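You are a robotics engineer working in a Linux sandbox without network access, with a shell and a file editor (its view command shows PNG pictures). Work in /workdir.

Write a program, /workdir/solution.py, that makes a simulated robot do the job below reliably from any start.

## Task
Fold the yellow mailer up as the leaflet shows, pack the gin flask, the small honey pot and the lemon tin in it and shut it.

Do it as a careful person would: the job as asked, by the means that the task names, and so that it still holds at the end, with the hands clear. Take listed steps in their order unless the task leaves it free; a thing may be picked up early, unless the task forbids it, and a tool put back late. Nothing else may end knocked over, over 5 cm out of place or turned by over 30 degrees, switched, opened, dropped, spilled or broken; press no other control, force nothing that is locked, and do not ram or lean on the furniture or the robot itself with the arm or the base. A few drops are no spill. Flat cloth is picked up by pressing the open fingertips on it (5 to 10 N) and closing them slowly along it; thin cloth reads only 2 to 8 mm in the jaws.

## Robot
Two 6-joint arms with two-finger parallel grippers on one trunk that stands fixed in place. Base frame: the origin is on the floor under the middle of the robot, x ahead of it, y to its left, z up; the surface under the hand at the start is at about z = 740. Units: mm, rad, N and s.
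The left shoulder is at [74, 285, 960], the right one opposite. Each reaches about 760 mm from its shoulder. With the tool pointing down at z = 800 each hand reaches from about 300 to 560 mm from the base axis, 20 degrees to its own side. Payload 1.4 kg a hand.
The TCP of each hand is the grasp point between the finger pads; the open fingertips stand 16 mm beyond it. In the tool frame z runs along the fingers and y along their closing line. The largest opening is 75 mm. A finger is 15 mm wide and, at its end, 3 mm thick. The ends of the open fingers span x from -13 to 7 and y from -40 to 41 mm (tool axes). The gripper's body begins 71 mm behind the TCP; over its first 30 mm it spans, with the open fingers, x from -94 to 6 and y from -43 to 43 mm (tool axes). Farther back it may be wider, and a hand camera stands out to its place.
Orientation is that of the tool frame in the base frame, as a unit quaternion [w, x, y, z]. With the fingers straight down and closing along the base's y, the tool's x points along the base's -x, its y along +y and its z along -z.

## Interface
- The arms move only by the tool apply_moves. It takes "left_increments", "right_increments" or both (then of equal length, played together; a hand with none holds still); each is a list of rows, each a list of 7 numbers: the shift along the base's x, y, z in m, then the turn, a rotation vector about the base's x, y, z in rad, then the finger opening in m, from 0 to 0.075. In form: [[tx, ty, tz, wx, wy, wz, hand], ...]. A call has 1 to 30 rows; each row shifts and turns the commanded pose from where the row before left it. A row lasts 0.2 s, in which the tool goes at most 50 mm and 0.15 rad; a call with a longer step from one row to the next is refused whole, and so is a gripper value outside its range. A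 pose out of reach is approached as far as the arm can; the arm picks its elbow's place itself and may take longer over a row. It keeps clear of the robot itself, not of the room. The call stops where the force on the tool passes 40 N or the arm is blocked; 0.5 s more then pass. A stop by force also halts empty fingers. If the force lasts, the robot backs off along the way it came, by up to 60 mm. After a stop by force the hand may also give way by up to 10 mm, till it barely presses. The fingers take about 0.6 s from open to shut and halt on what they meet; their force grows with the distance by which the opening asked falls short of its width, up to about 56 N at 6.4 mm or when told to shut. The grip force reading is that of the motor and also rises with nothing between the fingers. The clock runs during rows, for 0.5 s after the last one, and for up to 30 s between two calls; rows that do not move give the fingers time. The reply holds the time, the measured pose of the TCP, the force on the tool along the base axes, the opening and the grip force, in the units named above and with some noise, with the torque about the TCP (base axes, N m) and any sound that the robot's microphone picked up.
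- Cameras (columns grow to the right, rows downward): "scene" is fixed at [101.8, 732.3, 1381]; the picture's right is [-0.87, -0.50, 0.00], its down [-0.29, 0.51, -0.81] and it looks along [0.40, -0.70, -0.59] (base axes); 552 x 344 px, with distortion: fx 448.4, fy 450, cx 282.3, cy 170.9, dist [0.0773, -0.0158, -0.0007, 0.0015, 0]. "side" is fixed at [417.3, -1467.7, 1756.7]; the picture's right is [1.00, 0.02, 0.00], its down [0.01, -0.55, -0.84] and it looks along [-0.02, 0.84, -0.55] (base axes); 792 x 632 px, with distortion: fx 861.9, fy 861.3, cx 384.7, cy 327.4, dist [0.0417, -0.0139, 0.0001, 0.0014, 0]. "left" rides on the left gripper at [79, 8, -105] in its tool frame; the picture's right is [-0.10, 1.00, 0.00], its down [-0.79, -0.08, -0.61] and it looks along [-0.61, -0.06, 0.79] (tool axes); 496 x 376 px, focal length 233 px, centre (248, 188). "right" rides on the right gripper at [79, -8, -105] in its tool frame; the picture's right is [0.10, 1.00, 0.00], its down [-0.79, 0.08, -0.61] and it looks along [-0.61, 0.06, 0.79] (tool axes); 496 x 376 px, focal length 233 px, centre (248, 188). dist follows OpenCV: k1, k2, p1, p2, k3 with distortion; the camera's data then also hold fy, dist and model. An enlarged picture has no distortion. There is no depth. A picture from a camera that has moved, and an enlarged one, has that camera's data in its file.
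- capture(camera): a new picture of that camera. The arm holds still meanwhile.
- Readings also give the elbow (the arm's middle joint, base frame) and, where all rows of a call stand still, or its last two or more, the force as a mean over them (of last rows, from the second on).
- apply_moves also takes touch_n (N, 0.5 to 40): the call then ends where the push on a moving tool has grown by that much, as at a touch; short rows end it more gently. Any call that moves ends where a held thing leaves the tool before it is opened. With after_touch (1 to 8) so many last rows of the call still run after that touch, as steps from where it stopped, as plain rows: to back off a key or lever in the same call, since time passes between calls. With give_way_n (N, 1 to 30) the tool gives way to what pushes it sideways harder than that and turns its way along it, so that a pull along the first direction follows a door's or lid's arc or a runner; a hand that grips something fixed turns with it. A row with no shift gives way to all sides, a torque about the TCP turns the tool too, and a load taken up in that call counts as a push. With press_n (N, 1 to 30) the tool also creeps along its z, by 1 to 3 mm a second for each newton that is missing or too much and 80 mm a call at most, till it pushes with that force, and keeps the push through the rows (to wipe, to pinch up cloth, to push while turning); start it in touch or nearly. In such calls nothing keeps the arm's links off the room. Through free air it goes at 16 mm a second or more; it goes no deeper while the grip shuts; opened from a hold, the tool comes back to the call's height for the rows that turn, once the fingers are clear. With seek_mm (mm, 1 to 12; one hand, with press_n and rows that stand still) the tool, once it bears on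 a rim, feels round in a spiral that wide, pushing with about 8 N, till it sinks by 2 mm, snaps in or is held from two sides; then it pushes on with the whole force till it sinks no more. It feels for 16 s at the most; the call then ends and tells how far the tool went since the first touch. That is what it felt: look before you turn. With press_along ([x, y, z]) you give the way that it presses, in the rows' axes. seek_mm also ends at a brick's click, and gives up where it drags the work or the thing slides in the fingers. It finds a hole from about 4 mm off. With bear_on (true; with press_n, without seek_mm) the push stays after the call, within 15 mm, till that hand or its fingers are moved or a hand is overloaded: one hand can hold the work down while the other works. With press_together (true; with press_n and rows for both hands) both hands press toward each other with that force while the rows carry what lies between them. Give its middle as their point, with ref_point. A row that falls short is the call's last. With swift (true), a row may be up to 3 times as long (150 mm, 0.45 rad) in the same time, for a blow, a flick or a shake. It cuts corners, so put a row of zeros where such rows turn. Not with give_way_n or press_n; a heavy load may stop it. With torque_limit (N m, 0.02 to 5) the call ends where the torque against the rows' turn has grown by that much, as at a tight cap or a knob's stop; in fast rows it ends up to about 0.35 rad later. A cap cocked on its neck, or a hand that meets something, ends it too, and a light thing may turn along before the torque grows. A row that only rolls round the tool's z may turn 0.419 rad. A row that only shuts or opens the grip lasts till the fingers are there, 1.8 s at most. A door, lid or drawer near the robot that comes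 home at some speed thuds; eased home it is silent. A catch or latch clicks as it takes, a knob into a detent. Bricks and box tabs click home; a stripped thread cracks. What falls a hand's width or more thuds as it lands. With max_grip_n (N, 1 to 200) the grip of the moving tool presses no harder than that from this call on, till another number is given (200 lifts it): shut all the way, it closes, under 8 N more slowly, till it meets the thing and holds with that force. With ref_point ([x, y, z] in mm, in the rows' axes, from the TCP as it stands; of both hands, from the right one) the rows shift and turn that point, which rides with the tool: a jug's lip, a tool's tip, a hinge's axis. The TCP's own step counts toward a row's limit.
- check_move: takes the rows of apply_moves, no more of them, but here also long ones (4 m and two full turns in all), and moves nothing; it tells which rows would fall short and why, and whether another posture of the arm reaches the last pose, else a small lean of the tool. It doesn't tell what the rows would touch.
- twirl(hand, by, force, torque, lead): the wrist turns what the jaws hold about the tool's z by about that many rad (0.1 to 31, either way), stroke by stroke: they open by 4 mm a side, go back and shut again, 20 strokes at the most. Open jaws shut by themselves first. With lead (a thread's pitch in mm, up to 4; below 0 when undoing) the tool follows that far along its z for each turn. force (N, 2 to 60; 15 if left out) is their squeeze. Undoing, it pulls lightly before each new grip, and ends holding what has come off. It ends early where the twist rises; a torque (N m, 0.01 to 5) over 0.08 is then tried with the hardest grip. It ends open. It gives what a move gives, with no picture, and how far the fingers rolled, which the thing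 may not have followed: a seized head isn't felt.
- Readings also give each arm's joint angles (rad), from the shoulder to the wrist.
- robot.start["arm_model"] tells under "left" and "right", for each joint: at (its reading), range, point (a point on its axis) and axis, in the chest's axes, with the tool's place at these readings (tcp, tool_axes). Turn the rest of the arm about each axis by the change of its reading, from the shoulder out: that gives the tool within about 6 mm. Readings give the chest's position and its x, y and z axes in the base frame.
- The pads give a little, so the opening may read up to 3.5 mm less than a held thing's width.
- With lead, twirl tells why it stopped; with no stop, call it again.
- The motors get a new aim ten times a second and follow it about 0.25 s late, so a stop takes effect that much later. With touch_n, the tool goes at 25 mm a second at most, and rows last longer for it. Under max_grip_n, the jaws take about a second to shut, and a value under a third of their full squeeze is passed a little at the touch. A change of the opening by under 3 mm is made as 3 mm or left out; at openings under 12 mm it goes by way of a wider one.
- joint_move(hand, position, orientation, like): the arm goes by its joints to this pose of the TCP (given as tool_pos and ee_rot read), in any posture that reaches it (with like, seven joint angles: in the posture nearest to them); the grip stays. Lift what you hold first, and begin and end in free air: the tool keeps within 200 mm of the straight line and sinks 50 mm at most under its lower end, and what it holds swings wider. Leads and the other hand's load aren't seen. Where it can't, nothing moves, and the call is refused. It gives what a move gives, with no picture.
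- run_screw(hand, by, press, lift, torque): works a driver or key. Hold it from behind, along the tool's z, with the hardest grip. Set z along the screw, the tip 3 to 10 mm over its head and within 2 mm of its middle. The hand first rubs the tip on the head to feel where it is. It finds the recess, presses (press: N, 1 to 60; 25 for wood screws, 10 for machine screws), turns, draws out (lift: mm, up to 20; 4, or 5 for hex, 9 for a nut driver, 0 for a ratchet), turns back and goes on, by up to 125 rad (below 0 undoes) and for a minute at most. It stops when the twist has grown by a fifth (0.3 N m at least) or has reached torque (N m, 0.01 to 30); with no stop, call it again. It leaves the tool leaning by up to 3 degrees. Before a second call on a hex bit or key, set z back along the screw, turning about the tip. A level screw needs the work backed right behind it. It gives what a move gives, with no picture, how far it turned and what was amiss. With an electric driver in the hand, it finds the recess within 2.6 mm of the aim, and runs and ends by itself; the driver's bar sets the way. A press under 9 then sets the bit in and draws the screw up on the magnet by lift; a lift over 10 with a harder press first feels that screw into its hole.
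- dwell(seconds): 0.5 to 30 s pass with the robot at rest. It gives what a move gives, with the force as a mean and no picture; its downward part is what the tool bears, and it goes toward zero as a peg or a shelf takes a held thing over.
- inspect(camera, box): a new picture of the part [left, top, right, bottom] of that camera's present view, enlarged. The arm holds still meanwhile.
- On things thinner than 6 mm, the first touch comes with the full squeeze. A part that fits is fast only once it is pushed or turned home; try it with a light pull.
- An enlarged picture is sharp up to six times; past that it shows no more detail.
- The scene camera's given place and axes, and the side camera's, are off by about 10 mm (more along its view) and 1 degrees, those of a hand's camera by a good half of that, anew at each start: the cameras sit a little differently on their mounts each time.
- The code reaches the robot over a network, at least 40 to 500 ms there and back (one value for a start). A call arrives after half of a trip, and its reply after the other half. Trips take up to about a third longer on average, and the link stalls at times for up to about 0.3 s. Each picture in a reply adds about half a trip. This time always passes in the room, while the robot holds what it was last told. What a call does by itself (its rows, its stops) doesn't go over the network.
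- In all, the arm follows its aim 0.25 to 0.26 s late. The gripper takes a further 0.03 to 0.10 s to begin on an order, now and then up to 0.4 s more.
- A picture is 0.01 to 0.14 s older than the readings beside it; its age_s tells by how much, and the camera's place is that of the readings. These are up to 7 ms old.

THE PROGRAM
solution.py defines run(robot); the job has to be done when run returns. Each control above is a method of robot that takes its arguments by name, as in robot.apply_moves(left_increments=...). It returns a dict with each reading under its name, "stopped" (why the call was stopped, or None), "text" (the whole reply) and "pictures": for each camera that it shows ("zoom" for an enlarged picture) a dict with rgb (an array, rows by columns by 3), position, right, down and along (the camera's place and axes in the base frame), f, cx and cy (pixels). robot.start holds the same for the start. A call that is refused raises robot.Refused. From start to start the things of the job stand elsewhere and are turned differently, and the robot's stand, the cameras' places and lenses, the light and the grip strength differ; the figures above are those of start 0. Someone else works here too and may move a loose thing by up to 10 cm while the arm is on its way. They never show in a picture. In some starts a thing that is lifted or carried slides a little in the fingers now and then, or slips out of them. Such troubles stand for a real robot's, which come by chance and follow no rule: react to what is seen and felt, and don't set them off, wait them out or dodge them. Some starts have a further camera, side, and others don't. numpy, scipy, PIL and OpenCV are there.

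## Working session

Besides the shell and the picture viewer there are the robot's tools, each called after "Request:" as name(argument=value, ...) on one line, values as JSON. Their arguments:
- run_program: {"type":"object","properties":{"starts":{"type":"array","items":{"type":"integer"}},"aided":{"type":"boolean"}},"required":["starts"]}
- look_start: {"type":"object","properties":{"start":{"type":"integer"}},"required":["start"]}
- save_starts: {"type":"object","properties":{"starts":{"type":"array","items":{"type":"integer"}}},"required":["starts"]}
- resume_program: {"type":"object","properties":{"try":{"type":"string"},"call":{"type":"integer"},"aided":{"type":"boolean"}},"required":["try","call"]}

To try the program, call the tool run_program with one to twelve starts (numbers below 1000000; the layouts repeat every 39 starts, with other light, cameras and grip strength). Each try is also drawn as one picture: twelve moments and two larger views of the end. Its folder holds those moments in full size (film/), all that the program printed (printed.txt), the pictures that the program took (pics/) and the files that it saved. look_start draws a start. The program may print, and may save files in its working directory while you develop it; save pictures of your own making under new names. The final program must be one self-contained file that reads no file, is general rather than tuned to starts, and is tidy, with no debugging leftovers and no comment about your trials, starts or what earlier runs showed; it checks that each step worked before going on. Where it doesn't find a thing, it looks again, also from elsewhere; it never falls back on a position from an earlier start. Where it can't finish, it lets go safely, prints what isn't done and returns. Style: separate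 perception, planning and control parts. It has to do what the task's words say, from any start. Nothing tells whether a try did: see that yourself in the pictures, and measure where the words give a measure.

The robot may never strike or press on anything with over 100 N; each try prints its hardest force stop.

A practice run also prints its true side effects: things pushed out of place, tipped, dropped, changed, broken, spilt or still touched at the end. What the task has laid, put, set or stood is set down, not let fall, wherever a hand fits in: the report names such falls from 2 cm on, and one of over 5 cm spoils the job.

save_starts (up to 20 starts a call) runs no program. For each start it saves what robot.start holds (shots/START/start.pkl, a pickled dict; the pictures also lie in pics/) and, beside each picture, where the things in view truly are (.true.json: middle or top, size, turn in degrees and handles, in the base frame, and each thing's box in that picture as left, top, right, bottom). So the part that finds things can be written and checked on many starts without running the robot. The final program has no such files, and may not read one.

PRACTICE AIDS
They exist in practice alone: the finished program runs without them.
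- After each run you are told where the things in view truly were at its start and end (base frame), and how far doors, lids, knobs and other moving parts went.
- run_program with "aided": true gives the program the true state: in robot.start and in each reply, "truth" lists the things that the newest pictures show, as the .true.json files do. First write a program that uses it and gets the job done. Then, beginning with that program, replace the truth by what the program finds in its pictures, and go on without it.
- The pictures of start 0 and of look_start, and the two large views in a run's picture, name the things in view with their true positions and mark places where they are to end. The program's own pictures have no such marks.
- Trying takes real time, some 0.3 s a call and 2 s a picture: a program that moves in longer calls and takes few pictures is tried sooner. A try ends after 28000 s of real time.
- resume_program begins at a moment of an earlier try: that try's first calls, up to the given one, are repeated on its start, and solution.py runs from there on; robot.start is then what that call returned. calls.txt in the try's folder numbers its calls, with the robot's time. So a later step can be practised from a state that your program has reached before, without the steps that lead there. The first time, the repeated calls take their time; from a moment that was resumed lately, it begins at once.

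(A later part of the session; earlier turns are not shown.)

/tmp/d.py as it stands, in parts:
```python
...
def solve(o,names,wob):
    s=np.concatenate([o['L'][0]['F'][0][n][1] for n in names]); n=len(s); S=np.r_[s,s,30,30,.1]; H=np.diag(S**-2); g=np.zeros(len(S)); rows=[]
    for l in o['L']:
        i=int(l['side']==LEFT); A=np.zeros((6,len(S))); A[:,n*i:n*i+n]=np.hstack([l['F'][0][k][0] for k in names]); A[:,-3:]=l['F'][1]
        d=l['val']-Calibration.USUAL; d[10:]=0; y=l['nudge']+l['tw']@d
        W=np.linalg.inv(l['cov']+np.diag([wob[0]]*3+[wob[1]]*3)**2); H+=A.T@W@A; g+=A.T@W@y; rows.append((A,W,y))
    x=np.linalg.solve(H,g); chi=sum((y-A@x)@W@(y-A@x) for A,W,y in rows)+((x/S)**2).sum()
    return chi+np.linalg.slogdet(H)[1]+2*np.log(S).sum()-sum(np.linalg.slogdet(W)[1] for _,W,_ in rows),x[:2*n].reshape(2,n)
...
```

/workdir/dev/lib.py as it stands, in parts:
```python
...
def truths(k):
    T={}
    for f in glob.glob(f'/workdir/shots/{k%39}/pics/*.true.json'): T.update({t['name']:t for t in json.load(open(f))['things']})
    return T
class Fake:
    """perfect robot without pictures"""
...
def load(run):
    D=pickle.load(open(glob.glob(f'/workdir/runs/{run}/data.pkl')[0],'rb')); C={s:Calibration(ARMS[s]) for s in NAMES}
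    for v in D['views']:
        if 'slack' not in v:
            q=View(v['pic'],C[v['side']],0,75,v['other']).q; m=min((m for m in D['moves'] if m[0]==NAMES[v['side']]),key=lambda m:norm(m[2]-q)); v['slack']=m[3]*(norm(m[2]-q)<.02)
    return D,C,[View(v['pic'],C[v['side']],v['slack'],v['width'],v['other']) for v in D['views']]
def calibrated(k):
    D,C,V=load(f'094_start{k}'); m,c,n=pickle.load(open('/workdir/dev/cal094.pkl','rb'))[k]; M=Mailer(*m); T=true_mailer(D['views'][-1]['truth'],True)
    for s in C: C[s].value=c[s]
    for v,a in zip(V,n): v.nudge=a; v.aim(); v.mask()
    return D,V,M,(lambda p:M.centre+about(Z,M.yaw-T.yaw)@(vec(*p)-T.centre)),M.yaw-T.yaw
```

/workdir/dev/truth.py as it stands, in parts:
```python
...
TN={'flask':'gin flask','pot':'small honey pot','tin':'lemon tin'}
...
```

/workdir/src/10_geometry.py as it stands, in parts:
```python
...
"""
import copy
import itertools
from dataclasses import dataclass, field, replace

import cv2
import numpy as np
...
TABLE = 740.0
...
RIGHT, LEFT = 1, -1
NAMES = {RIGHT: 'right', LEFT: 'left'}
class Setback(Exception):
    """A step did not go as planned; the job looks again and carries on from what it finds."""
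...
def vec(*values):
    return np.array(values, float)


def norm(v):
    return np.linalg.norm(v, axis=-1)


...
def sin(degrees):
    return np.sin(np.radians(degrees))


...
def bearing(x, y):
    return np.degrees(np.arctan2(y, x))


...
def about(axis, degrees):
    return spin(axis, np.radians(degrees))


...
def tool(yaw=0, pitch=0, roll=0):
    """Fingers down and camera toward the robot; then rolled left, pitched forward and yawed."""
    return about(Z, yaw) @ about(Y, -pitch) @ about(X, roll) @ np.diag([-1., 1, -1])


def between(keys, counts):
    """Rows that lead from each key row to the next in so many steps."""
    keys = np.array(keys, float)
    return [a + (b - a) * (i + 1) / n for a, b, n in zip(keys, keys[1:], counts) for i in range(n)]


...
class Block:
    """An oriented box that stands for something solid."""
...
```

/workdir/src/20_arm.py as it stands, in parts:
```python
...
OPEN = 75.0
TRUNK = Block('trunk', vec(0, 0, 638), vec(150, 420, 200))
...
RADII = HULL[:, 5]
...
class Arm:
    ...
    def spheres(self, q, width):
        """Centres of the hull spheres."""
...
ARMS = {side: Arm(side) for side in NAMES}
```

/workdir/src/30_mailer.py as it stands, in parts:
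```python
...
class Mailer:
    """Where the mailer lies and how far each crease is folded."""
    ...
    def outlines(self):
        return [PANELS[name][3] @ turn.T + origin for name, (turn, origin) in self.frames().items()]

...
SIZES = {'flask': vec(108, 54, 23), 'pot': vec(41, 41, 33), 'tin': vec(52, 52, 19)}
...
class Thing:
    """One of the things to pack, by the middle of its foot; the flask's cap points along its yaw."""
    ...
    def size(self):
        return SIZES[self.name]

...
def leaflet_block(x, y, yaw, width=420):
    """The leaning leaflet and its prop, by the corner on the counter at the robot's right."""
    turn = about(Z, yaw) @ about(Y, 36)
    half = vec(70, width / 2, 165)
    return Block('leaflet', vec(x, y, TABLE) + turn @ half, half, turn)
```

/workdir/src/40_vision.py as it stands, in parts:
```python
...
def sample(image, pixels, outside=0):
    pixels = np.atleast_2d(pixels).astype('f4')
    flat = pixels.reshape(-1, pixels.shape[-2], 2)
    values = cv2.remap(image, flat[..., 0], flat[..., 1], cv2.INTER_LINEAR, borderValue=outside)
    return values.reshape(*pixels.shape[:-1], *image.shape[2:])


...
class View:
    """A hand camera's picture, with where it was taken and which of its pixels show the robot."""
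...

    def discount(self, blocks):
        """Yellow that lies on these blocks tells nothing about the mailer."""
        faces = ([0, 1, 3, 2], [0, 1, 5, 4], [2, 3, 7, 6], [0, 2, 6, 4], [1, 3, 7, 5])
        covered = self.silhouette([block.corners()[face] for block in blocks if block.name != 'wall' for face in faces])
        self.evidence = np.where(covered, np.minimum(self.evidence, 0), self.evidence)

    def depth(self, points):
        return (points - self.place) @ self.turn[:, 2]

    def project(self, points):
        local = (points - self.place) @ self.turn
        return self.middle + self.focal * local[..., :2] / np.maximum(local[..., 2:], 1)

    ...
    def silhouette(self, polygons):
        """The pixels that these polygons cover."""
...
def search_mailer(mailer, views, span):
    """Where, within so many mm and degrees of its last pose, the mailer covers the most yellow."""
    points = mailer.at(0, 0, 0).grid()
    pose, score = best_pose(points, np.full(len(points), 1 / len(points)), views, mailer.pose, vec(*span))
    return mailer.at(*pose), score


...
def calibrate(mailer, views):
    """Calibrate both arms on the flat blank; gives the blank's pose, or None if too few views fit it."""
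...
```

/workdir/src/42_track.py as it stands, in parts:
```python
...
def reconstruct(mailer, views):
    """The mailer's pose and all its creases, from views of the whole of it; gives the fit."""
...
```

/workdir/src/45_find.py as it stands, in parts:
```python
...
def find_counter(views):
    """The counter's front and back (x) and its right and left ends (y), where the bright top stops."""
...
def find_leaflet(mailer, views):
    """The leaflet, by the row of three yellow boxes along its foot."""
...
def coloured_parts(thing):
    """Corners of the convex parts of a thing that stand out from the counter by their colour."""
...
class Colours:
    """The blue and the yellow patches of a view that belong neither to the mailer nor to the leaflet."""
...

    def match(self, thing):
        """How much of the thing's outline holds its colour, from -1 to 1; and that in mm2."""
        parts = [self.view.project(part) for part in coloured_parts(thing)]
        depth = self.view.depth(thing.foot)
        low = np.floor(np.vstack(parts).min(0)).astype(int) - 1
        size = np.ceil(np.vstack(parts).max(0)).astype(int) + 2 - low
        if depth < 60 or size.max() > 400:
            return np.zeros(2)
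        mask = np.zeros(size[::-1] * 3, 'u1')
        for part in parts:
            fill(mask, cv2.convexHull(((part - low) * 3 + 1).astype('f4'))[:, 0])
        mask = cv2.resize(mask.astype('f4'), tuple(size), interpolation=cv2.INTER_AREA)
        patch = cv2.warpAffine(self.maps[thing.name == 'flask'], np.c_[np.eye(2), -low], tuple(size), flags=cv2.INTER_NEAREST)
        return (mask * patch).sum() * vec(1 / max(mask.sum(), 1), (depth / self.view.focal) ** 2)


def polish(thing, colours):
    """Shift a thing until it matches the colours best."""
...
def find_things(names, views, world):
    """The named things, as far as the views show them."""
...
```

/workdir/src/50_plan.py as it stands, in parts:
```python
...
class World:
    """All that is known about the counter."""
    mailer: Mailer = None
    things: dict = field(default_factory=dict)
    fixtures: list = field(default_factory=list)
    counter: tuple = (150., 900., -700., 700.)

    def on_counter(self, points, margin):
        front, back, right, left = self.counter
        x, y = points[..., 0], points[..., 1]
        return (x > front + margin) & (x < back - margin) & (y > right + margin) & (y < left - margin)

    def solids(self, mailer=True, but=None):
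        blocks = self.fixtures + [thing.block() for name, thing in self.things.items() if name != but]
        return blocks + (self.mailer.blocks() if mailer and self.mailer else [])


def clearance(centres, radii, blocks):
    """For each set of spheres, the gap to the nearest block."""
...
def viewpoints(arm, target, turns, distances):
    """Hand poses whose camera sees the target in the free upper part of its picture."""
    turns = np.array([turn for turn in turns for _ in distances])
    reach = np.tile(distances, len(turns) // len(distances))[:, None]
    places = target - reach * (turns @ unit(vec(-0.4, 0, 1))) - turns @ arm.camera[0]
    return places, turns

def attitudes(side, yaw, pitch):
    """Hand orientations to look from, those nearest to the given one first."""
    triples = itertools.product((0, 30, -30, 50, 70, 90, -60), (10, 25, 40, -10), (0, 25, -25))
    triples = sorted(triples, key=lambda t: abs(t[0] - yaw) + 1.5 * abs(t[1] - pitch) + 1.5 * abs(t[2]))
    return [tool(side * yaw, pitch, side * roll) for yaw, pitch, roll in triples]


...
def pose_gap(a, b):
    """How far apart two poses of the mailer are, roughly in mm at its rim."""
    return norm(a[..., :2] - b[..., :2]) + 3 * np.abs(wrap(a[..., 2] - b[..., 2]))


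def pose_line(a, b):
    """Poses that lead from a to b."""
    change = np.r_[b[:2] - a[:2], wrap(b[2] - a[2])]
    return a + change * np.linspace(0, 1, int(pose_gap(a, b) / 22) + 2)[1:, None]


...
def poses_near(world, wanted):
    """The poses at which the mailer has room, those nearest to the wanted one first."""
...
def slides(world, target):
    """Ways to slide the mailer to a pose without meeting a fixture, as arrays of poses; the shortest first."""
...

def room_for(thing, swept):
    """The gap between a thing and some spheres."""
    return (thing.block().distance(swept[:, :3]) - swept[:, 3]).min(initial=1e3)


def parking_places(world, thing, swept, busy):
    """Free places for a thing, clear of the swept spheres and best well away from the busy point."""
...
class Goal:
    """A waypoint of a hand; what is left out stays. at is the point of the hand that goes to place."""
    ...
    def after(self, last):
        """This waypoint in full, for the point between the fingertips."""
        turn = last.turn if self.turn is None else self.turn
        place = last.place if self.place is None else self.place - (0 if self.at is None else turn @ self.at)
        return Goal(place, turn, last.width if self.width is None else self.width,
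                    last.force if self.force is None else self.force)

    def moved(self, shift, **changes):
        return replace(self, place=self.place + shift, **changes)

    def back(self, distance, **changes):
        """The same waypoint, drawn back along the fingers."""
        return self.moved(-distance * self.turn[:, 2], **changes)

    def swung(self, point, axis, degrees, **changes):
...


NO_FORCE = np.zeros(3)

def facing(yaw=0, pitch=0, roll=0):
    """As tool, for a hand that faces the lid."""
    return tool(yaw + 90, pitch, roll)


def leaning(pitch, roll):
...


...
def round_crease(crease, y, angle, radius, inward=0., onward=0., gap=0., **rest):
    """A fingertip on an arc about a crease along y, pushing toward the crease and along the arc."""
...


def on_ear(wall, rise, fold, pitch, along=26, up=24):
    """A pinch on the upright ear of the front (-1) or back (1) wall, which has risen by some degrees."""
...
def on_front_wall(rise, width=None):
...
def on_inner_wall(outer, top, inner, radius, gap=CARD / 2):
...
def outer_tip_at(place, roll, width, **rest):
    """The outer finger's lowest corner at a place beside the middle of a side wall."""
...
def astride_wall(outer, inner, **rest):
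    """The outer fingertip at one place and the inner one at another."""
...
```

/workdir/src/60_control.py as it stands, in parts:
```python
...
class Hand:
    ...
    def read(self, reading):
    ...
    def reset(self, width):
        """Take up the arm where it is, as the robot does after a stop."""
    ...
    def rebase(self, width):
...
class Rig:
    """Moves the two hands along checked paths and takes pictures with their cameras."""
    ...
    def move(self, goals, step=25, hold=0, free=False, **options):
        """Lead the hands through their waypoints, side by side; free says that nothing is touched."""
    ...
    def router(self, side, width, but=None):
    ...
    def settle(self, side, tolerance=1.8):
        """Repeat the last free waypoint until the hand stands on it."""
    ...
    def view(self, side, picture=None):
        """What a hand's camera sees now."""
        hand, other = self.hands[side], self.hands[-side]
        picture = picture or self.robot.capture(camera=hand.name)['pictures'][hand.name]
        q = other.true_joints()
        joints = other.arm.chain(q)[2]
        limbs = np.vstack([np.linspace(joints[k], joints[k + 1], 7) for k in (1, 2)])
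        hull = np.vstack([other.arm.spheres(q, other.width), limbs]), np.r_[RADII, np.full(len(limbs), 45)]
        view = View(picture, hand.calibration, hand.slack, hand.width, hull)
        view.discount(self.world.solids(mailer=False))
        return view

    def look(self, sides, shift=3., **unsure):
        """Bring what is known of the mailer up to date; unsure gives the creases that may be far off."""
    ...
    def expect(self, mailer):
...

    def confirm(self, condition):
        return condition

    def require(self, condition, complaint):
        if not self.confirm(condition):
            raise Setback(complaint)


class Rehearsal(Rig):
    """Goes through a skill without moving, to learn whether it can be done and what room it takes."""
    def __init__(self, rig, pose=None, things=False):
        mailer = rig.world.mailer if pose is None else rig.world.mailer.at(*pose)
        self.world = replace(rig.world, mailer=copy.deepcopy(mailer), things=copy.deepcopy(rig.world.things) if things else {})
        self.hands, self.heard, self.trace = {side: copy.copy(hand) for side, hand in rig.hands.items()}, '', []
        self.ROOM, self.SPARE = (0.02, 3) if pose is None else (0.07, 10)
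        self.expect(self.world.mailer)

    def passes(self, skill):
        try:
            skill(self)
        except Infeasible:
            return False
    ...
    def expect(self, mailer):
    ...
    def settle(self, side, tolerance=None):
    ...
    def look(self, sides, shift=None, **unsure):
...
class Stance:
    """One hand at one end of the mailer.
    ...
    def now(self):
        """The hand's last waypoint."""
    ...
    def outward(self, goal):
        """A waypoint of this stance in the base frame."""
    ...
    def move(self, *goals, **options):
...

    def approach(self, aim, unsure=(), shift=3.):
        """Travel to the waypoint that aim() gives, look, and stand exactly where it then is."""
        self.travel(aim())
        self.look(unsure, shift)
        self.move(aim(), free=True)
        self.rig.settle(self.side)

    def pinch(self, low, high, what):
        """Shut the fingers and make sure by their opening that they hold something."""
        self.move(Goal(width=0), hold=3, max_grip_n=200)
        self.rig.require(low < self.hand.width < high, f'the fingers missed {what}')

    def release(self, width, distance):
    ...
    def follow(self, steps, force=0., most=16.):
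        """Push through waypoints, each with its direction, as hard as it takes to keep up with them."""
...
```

```bash
cd /workdir; cat > dev/ed.py <<'E'
def sub(f,a,b,n=1):
    f='/workdir/src/'+f; s=open(f).read(); assert s.count(a)==n,(f,a,s.count(a)); open(f,'w').write(s.replace(a,b))
def cut(f,a,b,new):
    f='/workdir/src/'+f; s=open(f).read(); i=s.index(a); j=s.index(b,i) if b else len(s); open(f,'w').write(s[:i]+new+s[j:])
E
python3 - <<'E'
exec(open('/workdir/dev/ed.py').read())
sub('60_control.py','''        view = View(picture, hand.calibration, hand.slack, hand.width, hull)
        view.discount(self.world.solids(mailer=False))
        return view
''','''        return View(picture, hand.calibration, hand.slack, hand.width, hull)
''')
cut('40_vision.py','    def discount','    def depth','''    def cover(self, blocks):
        """The pixels that these blocks cover."""
        faces = ([0, 1, 3, 2], [0, 1, 5, 4], [2, 3, 7, 6], [0, 2, 6, 4], [1, 3, 7, 5])
        return self.silhouette([block.corners()[face] for block in blocks if block.name != 'wall' for face in faces])

    def discount(self, blocks):
        """Yellow that lies on these blocks tells nothing about the mailer."""
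        self.evidence = np.where(self.cover(blocks), np.minimum(self.evidence, 0), self.evidence)

''')
cut('45_find.py','        faces = (','        ground','''        known = cv2.dilate(view.silhouette(world.mailer.outlines()) | view.cover(world.fixtures), np.ones((5, 5), 'u1'))
''')
sub('45_find.py','''    def match(self, thing):''','''    def misses(self, thing):
        """Whether the view shows the thing's place clearly, and it is not there."""
        pixels = self.view.project(np.vstack(coloured_parts(thing)))
        return self.view.depth(thing.foot) > 60 and sample(self.open, pixels).mean() > 0.9 and self.match(thing)[0] < 0.1

    def match(self, thing):''')
sub('50_plan.py','''    counter: tuple = (150., 900., -700., 700.)
''','''    counter: tuple = (150., 900., -700., 700.)
    done: set = field(default_factory=set)
''')
sub('50_plan.py','''def room_for''','''def grasp_of(thing, yaw, pitch):
    """The hand round a thing; for the flask, yaw counts from the way its cap points."""
    flask = thing.name == 'flask'
    middle = thing.foot + about(Z, thing.yaw) @ vec(-7 * flask, 0, thing.size[2] / 2 + 1)
    return Goal(middle, tool(yaw + thing.yaw * flask, pitch), min(OPEN, thing.size[1] + 24), at=-6 * Z)


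def grips_of(name, side, pitches):
    yaws = (0, 180) if name == 'flask' else side * vec(15, 45, -15, 75, -45, 105)
    return [(yaw, pitch) for pitch in pitches for yaw in yaws]


def load_of(thing, hand):
    """Spheres round a held thing, in the frame of the hand that has this pose."""
    block = replace(thing.block(), half=thing.size / 2 - 8)
    corners = block.corners()
    return np.insert((np.vstack([corners, (corners[:4] + corners[4:]) / 2]) - hand.place) @ hand.turn, 3, 8, 1)


def room_for''')
E
cat > src/70_survey.py <<'E'

# ======================================================================================
# Skills: looking round
# ======================================================================================

def rest(rig, side):
    rig.travel(side, Goal((320, -300 * side, 950), tool(0, 10), OPEN))


def sweep_counter(rig, yaw=0):
    """Views that together cover the whole counter."""
    views = []
    for side in (LEFT, RIGHT):
        for place, pitch in (((290, 250, 930), -14), ((340, 270, 1000), 26)):
            with contextlib.suppress(Infeasible):
                rig.travel(side, Goal(vec(*place) * [1, -side, 1], tool(side * yaw, pitch), OPEN))
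                views.append(rig.view(side))
    return views


def circle_blank(rig, side):
    """Views of the flat blank from postures as unlike each other as can be."""
    arm, views = ARMS[side], []
    places, turns = viewpoints(arm, rig.world.mailer.centre, attitudes(side, 0, 15), (230, 300))
    q, room = arm.solve(places, turns)
    clear = (places + turns @ arm.camera[0])[:, 0] > TRUNK.half[0] - 40
    q = q[(room > 0.12) & clear & (rig.router(side, OPEN).gaps(q) > 30)]
    stops = [rig.hands[side].q]
    for _ in range(7 * bool(len(q))):
        stops.append(q[norm(q[:, None] - stops).min(1).argmax()])
    del stops[0]
    while stops:
        stop = stops.pop(int(norm(stops - rig.hands[side].q).argmin()))
        with contextlib.suppress(Infeasible):
            rig.travel(side, Goal(*arm.pose(stop), (OPEN, 40)[len(views) % 2]))
            views.append(rig.view(side))
    rest(rig, side)
    return views


def survey(rig):
    """Find the blank, calibrate both arms on it, and find all else on the counter."""
    world = rig.world
    world.fixtures = [leaflet_block(410, -60, 0, 900), Block('unseen', vec(500, 0, TABLE), vec(400, 900, 50))]
    first = [rig.view(side, rig.robot.start['pictures'][name]) for side, name in NAMES.items()]
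    for yaw in (0, 20, -20):
        wide, first = first + sweep_counter(rig, yaw), []
        world.mailer, _ = search_mailer(Mailer(400, 0, 0), wide, (220, 260, 180))
        mailer = calibrate(world.mailer, wide + circle_blank(rig, LEFT) + circle_blank(rig, RIGHT))
        if mailer:
            break
    rig.require(mailer, 'the flat mailer was not found')
    for hand in rig.hands.values():
        hand.rebase(OPEN)
    world.mailer, world.counter = mailer, find_counter(wide)
    leaflet = find_leaflet(mailer, wide) or find_leaflet(mailer, sweep_counter(rig, -20))
    world.fixtures = [Block('wall', vec(world.counter[1] + 100, 0, TABLE), vec(100, 1000, 600))] + [leaflet] * bool(leaflet)
    world.things = find_things(SIZES, wide, world)
    seek_things(rig)


def seek_things(rig):
    """Look all over the counter for the things whose place is not known."""
    world = rig.world
    for yaw in (0, 25, -25):
        missing = [name for name in SIZES if name not in world.things and name not in world.done]
        if missing:
            world.things.update(find_things(missing, sweep_counter(rig, yaw), world))


def step_back(rig, side):
    """Bring a hand to its own side of the mailer, where it sees all of it."""
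    arm, centre = ARMS[side], rig.world.mailer.centre
    places, turns = viewpoints(arm, centre + 20 * Z, attitudes(side, 62, 25), (400, 440))
    q, room = arm.solve(places, turns)
    aside = (side * (centre[1] - places[:, 1]) > 130) & ((places + turns @ arm.camera[0])[:, 0] > TRUNK.half[0] - 30)
    for k in np.flatnonzero((room > 0.1) & aside & (rig.router(side, OPEN).gaps(q) > 30))[:4]:
        with contextlib.suppress(Infeasible):
            return rig.travel(side, Goal(places[k], turns[k], OPEN))
    rest(rig, side)


def take_stock(rig):
    """Step back with both hands and see how the mailer and the things stand."""
    world = rig.world
    try:
        step_back(rig, RIGHT)
        step_back(rig, LEFT)
    except Infeasible:
        step_back(rig, LEFT)
        step_back(rig, RIGHT)
    views = [rig.view(side) for side in NAMES]
    for view in views:
        view.discount(world.solids(mailer=False))
    fit = reconstruct(world.mailer, views)
    world.mailer = fit.mailer
    colours = [Colours(view, world) for view in views]
    gone = [name for name, thing in world.things.items() if name not in world.done and any(c.misses(thing) for c in colours)]
    for name in gone:
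        del world.things[name]
    seek_things(rig)

E
cat > src/72_things.py <<'E'

# ======================================================================================
# Skills: handling the things
# ======================================================================================

GRIP_FORCE = {'flask': 35, 'pot': 22, 'tin': 22}


def pick(rig, side, name, yaw, pitch):
    """Take a thing from the counter and lift it a little."""
    world, hand = rig.world, rig.hands[side]
    rig.travel(side, grasp_of(world.things[name], yaw, pitch).back(65))
    rig.spot(side, name)
    thing = world.things[name]
    grasp = grasp_of(thing, yaw, pitch)
    rig.move({side: grasp.back(32)}, free=True)
    rig.settle(side)
    rig.keep_clear(side, [grasp.back(distance) for distance in (24, 12, 0)], name)
    rig.move({side: grasp}, step=12)
    rig.move({side: Goal(width=0)}, hold=5, max_grip_n=GRIP_FORCE[name])
    rig.require(abs(hand.width + 1 - thing.size[1]) < 4.5, f'the fingers missed the {name}')
    hand.load = load_of(thing, hand.goal)
    rig.move({side: hand.goal.moved(20 * Z)}, step=10)


def let_down(rig, side, goal, thing, width):
    """Lower the held thing by the last few millimetres and open the fingers."""
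    rig.move({side: goal}, step=5, hold=1)
    rig.hands[side].load = None
    rig.world.things[thing.name] = thing
    rig.move({side: Goal(width=width)}, hold=3)


def park(rig, side, name, grip, target, yaw):
    """Set a thing down at another place on the counter, keeping it low on the way."""
    pick(rig, side, name, *grip)
    grasp = replace(grasp_of(target, yaw, grip[1]), width=0)
    rig.travel(side, grasp.moved(20 * Z), name)
    rig.settle(side, 3)
    let_down(rig, side, grasp, target, min(OPEN, target.size[1] + 20))
    rig.move({side: rig.hands[side].goal.back(55)})

E
cat > src/74_flat.py <<'E'

# ======================================================================================
# Skills: creasing the flat blank and sliding it
# ======================================================================================

WALLS = {-1: 'front', 1: 'back'}


def press_base(holder, yaw, pitch):
    holder.approach(lambda: Goal((45, 5, 45), facing(yaw, pitch), 70), shift=5, exact=False)
    holder.move(Goal((45, 5, 4)), Goal(force=-20 * Z), step=20)


def lift_off(holder):
    holder.move(Goal(force=NO_FORCE), Goal(holder.now.place + 45 * Z))


def scoop(worker, name, crease, reach, y, pitch, arc, push):
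    """Catch a panel's free edge on the pad of the outer finger and raise it along an arc of angles."""
    turn, at, edge = facing(0, pitch, 12), vec(5 * (pitch > 3), -18, 0), crease + reach
    worker.approach(lambda: Goal((edge + 9, y, 30 + 0.5 * worker.angle(name)), turn, 36, at=at), exact=False)
    start = worker.angle(name)
    if start < 5:
        worker.move(Goal((edge + 6, y, 7), at=at), free=True)
        worker.rig.settle(worker.side)
        worker.rig.require(worker.rig.world.on_counter(worker.hand.goal.place, 15), 'no counter under the finger', Infeasible)
        worker.move(Goal((edge + 6, y, -1), at=at), Goal(force=-6 * Z), Goal((edge, y, -1), at=at, force=(-6, 0, -6)),
                    Goal(force=(-6, 0, -3)), Goal(force=(-6, 0, 0)), step=3)
    else:
        low = max(start - 12, 1)
        worker.move(round_crease(crease, y, low, reach + 12, at=at), round_crease(crease, y, low, reach - 2, at=at), step=6)
    inward = 6 if start < 5 else 2
    worker.move(*[round_crease(crease, y, angle, reach, inward, min(angle / 12, push), at=at)
                  for angle in arc if angle > start - 8 or angle == arc[-1]], step=2)
    return at


def crease_ear(rig, side, end, flip, wall, pitch, brace=(90, 35)):
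    """Fold an ear right over, so that it springs back to stand upright."""
    worker, holder = Stance(rig, side, end, flip), Stance(rig, -side, -end, flip)
    name, y = WALLS[wall] + ' ear', 78 * wall
    press_base(holder, *brace)
    at = scoop(worker, name, 90, 49, y, pitch, (2, 5, 8, 12, 16, 20, 26, 32, 40, 50, 60), 1.5)
    over = [(66, 44, 3), (75, 39, 0)] + [(angle, 38, 0) for angle in (90, 105, 120, 135, 150, 165, 178)]
    worker.move(*[round_crease(90, y, angle, radius, inward, 2, 1.5, at=at) for angle, radius, inward in over], step=7)
    worker.move(round_crease(90, y, 179, 38, 0, 7, 1.5, at=at), hold=1)
    worker.move(*[round_crease(90, y, angle, 40, 0, max(0, angle - 90) / 45, 1.5, at=at) for angle in range(165, 70, -15)],
                round_crease(90, y, 75, 70, at=at), step=10)
    worker.expect({name: 95})
    lift_off(holder)


def crease_flap(rig, side, pitch):
    """Bend a side flap's inner wall up, so that a finger gets under it later."""
    worker, holder = Stance(rig, side), Stance(rig, -side)
    press_base(holder, 90, 35)
    at = scoop(worker, 'top', 155, 58, 0, pitch, (3, 8, 14, 22, 32, 44, 56, 68), 1)
    worker.move(Goal(force=NO_FORCE), round_crease(155, 0, 45, 80, at=at))
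    worker.expect({'top': 16})
    lift_off(holder)


def pinch_ear(stance, wall, pitch, **where):
    name = WALLS[wall]

    def aim():
        return on_ear(wall, stance.angle(name), stance.angle(name + ' ear'), pitch, **where)

    stance.approach(lambda: aim().back(42))
    stance.move(aim(), step=12)
    stance.pinch(0.8, 5.5, 'an ear')


def drag(stance, poses):
    """Slide the mailer, which the hand holds, through these poses."""
    rig, target = stance.rig, poses[-1]
    for _ in range(2):
        grip, goals = stance.now, []
        for pose in poses:
            rig.expect(rig.world.mailer.at(*pose))
            goals.append(stance.outward(grip))
        rig.move({stance.side: [goal.moved(1.5 * Z) for goal in goals[:-1]] + goals[-1:]}, step=14)
        stance.look(shift=8)
        if pose_gap(rig.world.mailer.pose, target) < 9:
            break
        poses = pose_line(rig.world.mailer.pose, target)


def slide_by_ear(rig, side, end, flip, wall, pitch, poses):
    stance = Stance(rig, side, end, flip)
    rest(rig, -side)
    pinch_ear(stance, wall, pitch)
    drag(stance, poses)
    stance.release(28, 50)

E
cat > src/76_walls.py <<'E'

# ======================================================================================
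# Skills: standing the walls and locking the sides
# ======================================================================================

def swing_wall(stance, wall, to, weight):
    """Turn a wall about its crease by the ear that the hand holds."""
    start, change = stance.now, to - stance.angle(WALLS[wall])
    steps = np.linspace(0, change, int(abs(change) / 6) + 2)[1:]
    stance.move(*[start.swung(54 * wall * Y, wall * X, step, force=-weight * Z) for step in steps], step=10)
    stance.expect({WALLS[wall]: to})


def crease_front_wall(rig, side):
    """Raise the front wall by its ears, one hand after the other, and let it spring back."""
    first, second = Stance(rig, side), Stance(rig, -side)
    pinch_ear(first, -1, 26 - first.angle('front'))
    swing_wall(first, -1, 46, 4)
    pinch_ear(second, -1, 34)
    first.release(28, 55)
    swing_wall(second, -1, 94, 5)
    swing_wall(second, -1, 54, 0)
    second.release(28, 55)
    second.expect({'front': 45})


def stand_walls(worker, holder):
    """Stand both walls up. The holder ends holding a back ear, and the front wall's ear wedged beside it."""
    handed_over = worker.angle('back') < 33
    if handed_over:
        pinch_ear(worker, 1, 2 + worker.angle('back'))
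        swing_wall(worker, 1, 43, 4)
    pinch_ear(holder, 1, holder.angle('back') - 38, along=24, up=26)
    if handed_over:
        worker.release(28, 40)
    worker.approach(lambda: on_front_wall(worker.angle('front'), 30).back(32), {'front': 5})
    worker.move(on_front_wall(worker.angle('front')), step=12)
    worker.pinch(0.8, 5.5, 'the front wall')
    worker.move(*map(on_front_wall, np.linspace(worker.angle('front'), 92, 7)[1:]), step=8)
    worker.expect({'front': 90})
    swing_wall(holder, 1, 90, 4)
    holder.move(Goal(force=-12 * Z))
    worker.release(40, 40)
    worker.expect({'back': 88})


def crease_side(worker):
    """Stand the outer wall up and bend its top over, from under the inner wall; let it spring back."""
    def step(outer, top, inner, radius, roll):
        place, direction = on_inner_wall(outer, top, inner, radius)
        return outer_tip_at(place, roll, 44), direction

    worker.approach(lambda: outer_tip_at((232, 0, 34), 42, 44), exact=False)
    worker.move(outer_tip_at((226, 0, 5), 42, 44), free=True)
    worker.rig.settle(worker.side)
    worker.move(outer_tip_at((208, 0, 5), 42, 44), step(0, 14, 0, 42, 42)[0], step=6)
    rising = [(0, 14, 0, 42, 42), (10, 36, 3, 39, 42), (45, 42, 6, 36, 35), (90, 48, 8, 36, 25), (92, 92, 10, 36, 15)]
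    worker.follow([step(*key) for key in between(rising, (1, 2, 2, 2))], 0.3)
    falling = between([(92, 90, 10, 36, 15), (42, 35, 0, 36, 35)], [6])
    worker.move(*[step(*key)[0] for key in falling], Goal(force=NO_FORCE), step=15)
    worker.move(worker.now.back(45))
    worker.expect({'outer': 46, 'top': 45, 'inner': 3})


def roll_side(worker):
    """With a finger on either side, roll the inner wall over the ears and squeeze it home."""
    def inside(*shape):
        return on_inner_wall(*shape, 2.5)[0]

    def lead(*shape, **rest):
        return astride_wall(inside(*shape, 34) + (48, 0, -34), inside(*shape, 34), **rest)

    def shape():
        return vec(*map(worker.angle, ('outer', 'top', 'inner')))

    worker.approach(lambda: lead(*shape() - (10, 8, 4)).moved(30 * Z), dict(outer=7, top=7, inner=4), exact=False)
    worker.move(lead(*shape() - (10, 8, 4)), free=True)
    worker.rig.settle(worker.side)
    worker.move(*[lead(*key, force=(-1, 0, -1)) for key in between([shape(), (88, 80, max(6, shape()[2]))], [3])], step=6)
    rolling = [(30, 85, 6, 35), (30, 95, 12, 36), (28, 97, 25, 38), (26, 97, 40, 40), (22, 95, 58, 43)]
    worker.move(*[astride_wall((95, 0, height), inside(90, *key), force=(-1, 0, -2)) for height, *key in rolling
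                  if key[1] >= min(shape()[2], 58)], step=6)
    worker.expect({'outer': 90, 'top': 90, 'inner': 90})
    worker.rig.heard = ''
    for _ in range(3):
        if squeeze_side(worker):
            break
    worker.move(Goal((90, -10, 45), facing(0, 35), 26), Goal((90, -10, 75)))
    press_top(worker)


def squeeze_side(worker):
    """Squeeze the two walls together and bear down on them; tells whether the tabs clicked."""
    worker.move(outer_tip_at((97, 0, 18), -5, 26, force=NO_FORCE), hold=2, max_grip_n=200)
    worker.move(outer_tip_at((97, 0, 18), -5, 14), hold=1)
    worker.move(Goal(width=0), hold=3)
    worker.move(Goal(width=0), hold=3, max_grip_n=10)
    for weight in (8, 14, 20):
        worker.move(Goal(force=-weight * Z), hold=1)
    worker.move(Goal(force=NO_FORCE), max_grip_n=200)
    worker.move(Goal(width=26), hold=3)
    return worker.rig.confirm('click' in worker.rig.heard)


def press_top(worker):
    """Press a rolled side's top flat, which drives its tabs right into their slots."""
    worker.move(Goal((90, 0, 72), facing(0, 35), 0), hold=3)
    worker.move(Goal((90, 0, 61)), Goal(force=-13 * Z), step=5, hold=2)
    worker.move(Goal(force=NO_FORCE), Goal((90, -5, 80)))


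def pinch_side(holder, pitch=35):
    holder.approach(lambda: Goal((90, -4, 36), facing(0, pitch), 30).back(45))
    holder.move(Goal((90, -4, 36)), step=12)
    holder.pinch(6, 12, 'a side wall')


def lock_first_side(rig, side):
    worker, holder = Stance(rig, side), Stance(rig, -side)
    stand_walls(worker, holder)
    if worker.angle('outer') < 25:
        crease_side(worker)
    roll_side(worker)
    holder.release(18, 70)


def lock_second_side(rig, side):
    worker, holder = Stance(rig, side), Stance(rig, -side)
    pinch_side(holder)
    holder.move(Goal(force=-5 * Z))
    if worker.angle('outer') < 25:
        worker.approach(lambda: Goal((115, -20, 60), leaning(25, 35), 0), exact=False)
        pokes = [(x, y, 28) for y in (-20, 18) for x in (110, 80, 110)]
        worker.move(*map(Goal, pokes), Goal((125, 0, 60)), step=12)
        crease_side(worker)
    roll_side(worker)
    holder.release(30, 50)


def slide_by_side(rig, side, end, pitch, poses):
    stance = Stance(rig, side, end)
    rest(rig, -side)
    pinch_side(stance, pitch)
    drag(stance, poses)
    stance.release(30, 45)

E
cat > src/90_job.py <<'E'

# ======================================================================================
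# The job
# ======================================================================================

@dataclass
class Work:
    """A step of the job: the ways to do it, the mailer's best pose for it, and how near to that is near enough."""
    name: str
    ways: list
    pose: tuple
    slack: float = 30.
    makeshifts: object = ()


def is_locked(mailer, end):
    return all(mailer.angles[name + ENDS[end]] > 70 for name in ('outer', 'top', 'inner'))


def first_ear_ways():
    """Every way to crease an ear, for a blank that lies askew."""
    braces = list(itertools.product((90, 45, 0, 135, -45, 180, -90, -135), (35, 15)))
    for brace, pitch, flip, wall, side, end in itertools.product(braces, (0, 15, 30), (1, -1), (-1, 1), NAMES, ENDS):
        yield partial(crease_ear, side=side, end=end, flip=flip, wall=wall, pitch=pitch, brace=brace)


def next_work(world):
    """The first step that the mailer's state still calls for, or None."""
    mailer, angles, square = world.mailer, world.mailer.angles, (410, 0, -90)
    locked = [end for end in ENDS if is_locked(mailer, end)]
    if not locked:
        ears = [partial(crease_ear, side=end, end=end, flip=1, wall=wall, pitch=pitch)
                for pitch in (0, 15) for end in ENDS for wall in (-1, 1)
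                if angles[f'{WALLS[wall]} ear{ENDS[end]}'] < 72 and abs(angles[WALLS[wall]]) < 12]
        flaps = [partial(crease_flap, side=end, pitch=pitch) for pitch in (0, 15) for end in ENDS
                 if sum(angles[name + ENDS[end]] for name in ('outer', 'top', 'inner')) < 10]
        if len(ears) == 8:
            return Work('crease the first ear', ears, square, makeshifts=first_ear_ways())
        if ears or flaps:
            return Work('crease the ears and flaps', ears + flaps, square, 60)
        if angles['front'] < 33:
            return Work('crease the front wall', [partial(crease_front_wall, side=side) for side in NAMES], square)
        return Work('lock the first side', [partial(lock_first_side, side=side) for side in NAMES], square)
    if len(locked) == 1:
        return Work('lock the second side', [partial(lock_second_side, side=-locked[0])], square)
    return None


def handles(mailer):
    """The ways to take hold of the mailer and slide it, the plainest first."""
    sides = [(side, end) for end in ENDS for side in (end, -end)]
    sides.sort(key=lambda pair: -pair[0] * pair[1] * sin(-mailer.yaw))
    if any(is_locked(mailer, end) for end in ENDS):
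        return [partial(slide_by_side, side=side, end=end, pitch=pitch)
                for pitch in (35, 20) for side, end in sides if is_locked(mailer, end)]
    ears = [(side, end, wall) for wall in sorted(WALLS, key=lambda wall: mailer.angles[WALLS[wall]] > 12)
            for side, end in sides if mailer.angles[f'{WALLS[wall]} ear{ENDS[end]}'] > 72]
    return [partial(slide_by_ear, side=side, end=end, flip=flip, wall=wall * flip, pitch=pitch)
            for flip in (1, -1) for pitch in (10, 30, -10) for side, end, wall in ears]


def first_feasible(rig, ways, pose=None, things=False):
    return next((way for way in ways if Rehearsal(rig, pose, things).passes(way)), None)


def plan_slide(rig, target):
    """A slide that takes the mailer to the target, or at least a good part of the way."""
    paths = list(itertools.islice(slides(rig.world, target), 4))
    cuts = [poses[:int(np.ceil(share * len(poses)))] for share in (1, 0.7, 0.45, 0.25) for poses in paths]
    return first_feasible(rig, (partial(handle, poses=poses) for poses in cuts for handle in handles(rig.world.mailer)
                                if pose_gap(rig.world.mailer.pose, poses[-1]) > 8))


def plan_work(rig, work):
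    """The work itself if it can be done where the mailer lies, or else a slide to where it can."""
    world, wanted, dead_ends = rig.world, vec(*work.pose), 0
    here = first_feasible(rig, work.ways)
    for target in poses_near(world, wanted) if handles(world.mailer) else ():
        if dead_ends > 2 or here and pose_gap(world.mailer.pose, wanted) < pose_gap(target, wanted) + work.slack:
            break
        if first_feasible(rig, work.ways, target):
            slide = plan_slide(rig, target)
            if slide:
                return slide
            dead_ends += 1
    skill = here or first_feasible(rig, work.makeshifts)
    rig.require(skill, f'no way was found to {work.name}', Infeasible)
    return skill


def plan_parking(rig, name, swept):
    """A way to set a thing down clear of the swept spheres, where it is easy to take again."""
    world, thing = rig.world, rig.world.things[name]
    for side in sorted(NAMES, key=lambda side: side * thing.y):
        grips = [grip for grip in grips_of(name, side, (10, 0, 25, 40, 50))
                 if Rehearsal(rig, things=True).passes(partial(pick, side=side, name=name, yaw=grip[0], pitch=grip[1]))]
        for spot in itertools.islice(parking_places(world, thing, swept, vec(410, 0)), 40 * bool(grips)):
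            for grip, heading in itertools.product(grips[:3], side * vec(15, 50, -20)):
                flask = name == 'flask'
                target = Thing(name, *spot[:2], heading - grip[0] * flask)
                way = partial(park, side=side, name=name, grip=grip, target=target, yaw=grip[0] if flask else heading)
                handy = grasp_of(target, way.keywords['yaw'], 5).after(rig.hands[side].goal)
                if ARMS[side].solve(handy.place, handy.turn)[1] > 0.15 and Rehearsal(rig, things=True).passes(way):
                    return way
    return None


def plan(rig, work):
    """The next skill to run: first of all, whatever stands in the way of the work is set aside."""
    skill, rehearsal = plan_work(rig, work), Rehearsal(rig)
    rehearsal.passes(skill)
    swept = rehearsal.swept()
    blocking = [name for name, thing in rig.world.things.items() if name not in rig.world.done and room_for(thing, swept) < 8]
    return next(filter(None, (plan_parking(rig, name, swept) for name in blocking)), skill)


def let_go(rig):
    """Open both hands where they are, without pushing, and draw them back."""
    for side, hand in rig.hands.items():
        with contextlib.suppress(Setback):
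            hand.load = None
            hand.reset(hand.width)
            rig.move({side: Goal(width=min(OPEN, hand.width + 14))}, hold=3, max_grip_n=200)
            if hand.goal.place[2] < TABLE + 240:
                rig.move({side: hand.goal.back(50)}, step=12)


def run(robot):
    rig, setbacks = Rig(robot), 0
    survey(rig)
    for _ in range(70):
        work = next_work(rig.world)
        if work is None or setbacks > 8:
            break
        try:
            plan(rig, work)(rig)
        except Setback as setback:
            print(f'Setback while trying to {work.name}: {setback}.')
            setbacks += 1
            let_go(rig)
        take_stock(rig)
E
python3 - <<'E'
exec(open('/workdir/dev/ed.py').read())
sub('10_geometry.py','import copy\n','import contextlib\nimport copy\n')
sub('10_geometry.py','field, replace\n','field, replace\nfrom functools import partial\n')
sub('60_control.py','''    def require(self, condition, complaint):
        if not self.confirm(condition):
            raise Setback(complaint)
''','''    def require(self, condition, complaint, kind=Setback):
        if not (condition if kind is Infeasible else self.confirm(condition)):
            raise kind(complaint)

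    def spot(self, side, name):
        """Look closely at a thing that a hand is about to take."""
        thing, colours = self.world.things.pop(name), Colours(self.view(side), self.world)
        found = polish(thing, [colours])
        self.require(colours.match(found)[0] > 0.35, f'the {name} is not where it was')
        self.world.things[name] = found

    def keep_clear(self, side, goals, but):
        """Make sure that the hand touches nothing at these waypoints."""
        arm, goals = ARMS[side], [goal.after(self.hands[side].goal) for goal in goals]
        q, _ = arm.solve(np.array([goal.place for goal in goals]), np.array([goal.turn for goal in goals]))
        gaps = clearance(arm.spheres(q, [goal.width for goal in goals]), RADII, self.world.solids(but=but))
        self.require(gaps.min() > self.GAP + self.SPARE / 3, 'the hand has no room', Infeasible)
''')
sub('60_control.py','''    def confirm(self, condition):
        return True
''','''    def spot(self, side, name):
        pass

    def confirm(self, condition):
        return True
''')
cut('60_control.py','    def approach','    def pinch','''    def approach(self, aim, unsure=(), shift=3., exact=True):
        """Travel to the waypoint that aim() gives and look; if exact, stand where it then is."""
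        self.travel(aim())
        self.look(unsure, shift)
        if exact:
            self.move(aim(), free=True)
            self.rig.settle(self.side)

''')
sub('60_control.py','''        self.expect(self.world.mailer)

    def passes''','''        self.expect(self.world.mailer)
        for side, hand in self.hands.items() if pose is not None else ():
            hand.goal = resting(side)
            hand.q = hand.arm.solve(hand.goal.place, hand.goal.turn)[0]

    def passes''')
sub('50_plan.py','''def facing(''','''def resting(side):
    return Goal((320, -300 * side, 950), tool(0, 10), OPEN, NO_FORCE)


def facing(''')
sub('70_survey.py',"Goal((320, -300 * side, 950), tool(0, 10), OPEN))","resting(side))")
E
cat > dev/sim.py <<'E'
# offline planning check: the whole job on perfect rehearsal rigs
exec(open('/workdir/dev/lib.py').read())
import traceback
class Dry(Rehearsal):
    def __init__(s,rig): s.world,s.hands,s.heard,s.trace=rig.world,rig.hands,'',[]; s.rows=0
    route=Rig.route
    def travel(s,*a): Rig.travel(s,*a)
    def play(s,plans,*a): Rehearsal.play(s,plans,*a); s.rows+=len(list(plans.values())[0][0])+a[1]+3
def describe(k): return k.func.__name__+' '+' '.join(f'{a[0]}={np.round(b[-1]) if a=="poses" else np.round([b.x,b.y]) if a=="target" else b}' for a,b in k.keywords.items())
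def layout(k):
    W=pickle.load(open('/workdir/dev/worlds.pkl','rb'))[k]; T=truths(k); m=T['yellow mailer']
    w=World(Mailer(*m['centre'][:2],m['yaw']),{n:Thing(n,*T[t]['centre'][:2],T[t]['yaw']+90) for n,t in TN.items()},counter=W[0])
    w.fixtures=[Block('wall',vec(w.counter[1]+100,0,TABLE),vec(100,1000,600)),leaflet_block(*W[1])]; return w
def dry(k,verbose=True):
    r=Rig(Fake(k)); r.world=layout(k); r=Dry(r); out=[]; t0=time.time()
    for s in NAMES: r.hands[s].goal=resting(s); r.hands[s].q=ARMS[s].solve(resting(s).place,resting(s).turn)[0]
    for i in range(45):
        for s in NAMES: step_back(r,s)
        w=next_work(r.world)
        if not w: break
        t=time.time()
        try: sk=plan(r,w); out.append(describe(sk)+' %.1fs'%(time.time()-t)); sk(r)
        except Setback as e: out.append('FAIL '+w.name+' '+str(e)+str([(f.name,f.lineno) for f in traceback.extract_tb(e.__traceback__)][1:])); break
    print(k,'rows',r.rows,'cpu %.0f'%(time.time()-t0),'n',len(out),'slides',sum('slide' in o for o in out),'parks',sum('park' in o for o in out),r.world.mailer.pose,out[-1] if 'FAIL' in out[-1] else '')
    if verbose: print('\n'.join('   '+o for o in out))
    return r
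if __name__=='__main__':
    for k in map(int,sys.argv[2:]): dry(k,sys.argv[1]=='v')
E
cat > /tmp/w.py <<'E'
exec(open('/workdir/dev/lib.py').read())
W={}
for k in(3,7,12,20,23,33,35,38):
    D,V,M,tf,dy=calibrated(k); c=find_counter(V[:6]); b=find_leaflet(M,V[:6]); p=b.centre-b.turn@b.half; W[k]=(c,(p[0],p[1],bearing(b.turn[1,1],-b.turn[0,1]))); print(k,vec(*c),vec(*W[k][1]))
pickle.dump(W,open('/workdir/dev/worlds.pkl','wb'))
E
python3 /tmp/w.py; python3 dev/sim.py v 38
```

```text
3 [ 194.  739. -600.  546.] [423.7 125.2 -13.6]
7 [ 245.  788. -606.  546.] [582.3 126.4  -3. ]
12 [ 287.  832. -495.  654.] [569.3 245.5  -2.3]
20 [ 191.  736. -594.  501.] [523.7  84.8  -0.7]
23 [ 191.  731. -612.  495.] [496.9  62.3  -5.4]
33 [ 150.  686. -558.  558.] [485.3 126.9  -1. ]
35 [ 150.  692. -642.  501.] [465.3  83.   -1.4]
38 [ 197.  737. -561.  561.] [534.4 145.2  -2.4]
38 rows 2971 cpu 2 n 11 slides 1 parks 1 [410. -25. -90.] 
   crease_ear s=1 e=1 f=1 w=-1 p=0 0.0s
   park s=1 n=tin g=(np.float64(15.0), 10) t=[ 380. -375.] y=15.0 0.3s
   slide_by_ear s=1 e=1 f=1 w=-1 p=10 p=[410. -25. -90.] 0.1s
   crease_ear s=1 e=1 f=1 w=1 p=0 0.0s
   crease_ear s=-1 e=-1 f=1 w=-1 p=0 0.0s
   crease_ear s=-1 e=-1 f=1 w=1 p=15 0.0s
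   crease_flap s=1 p=0 0.0s
   crease_flap s=-1 p=0 0.0s
   crease_front_wall s=1 0.0s
   lock_first_side s=1 0.1s
   lock_second_side s=-1 0.1s
```

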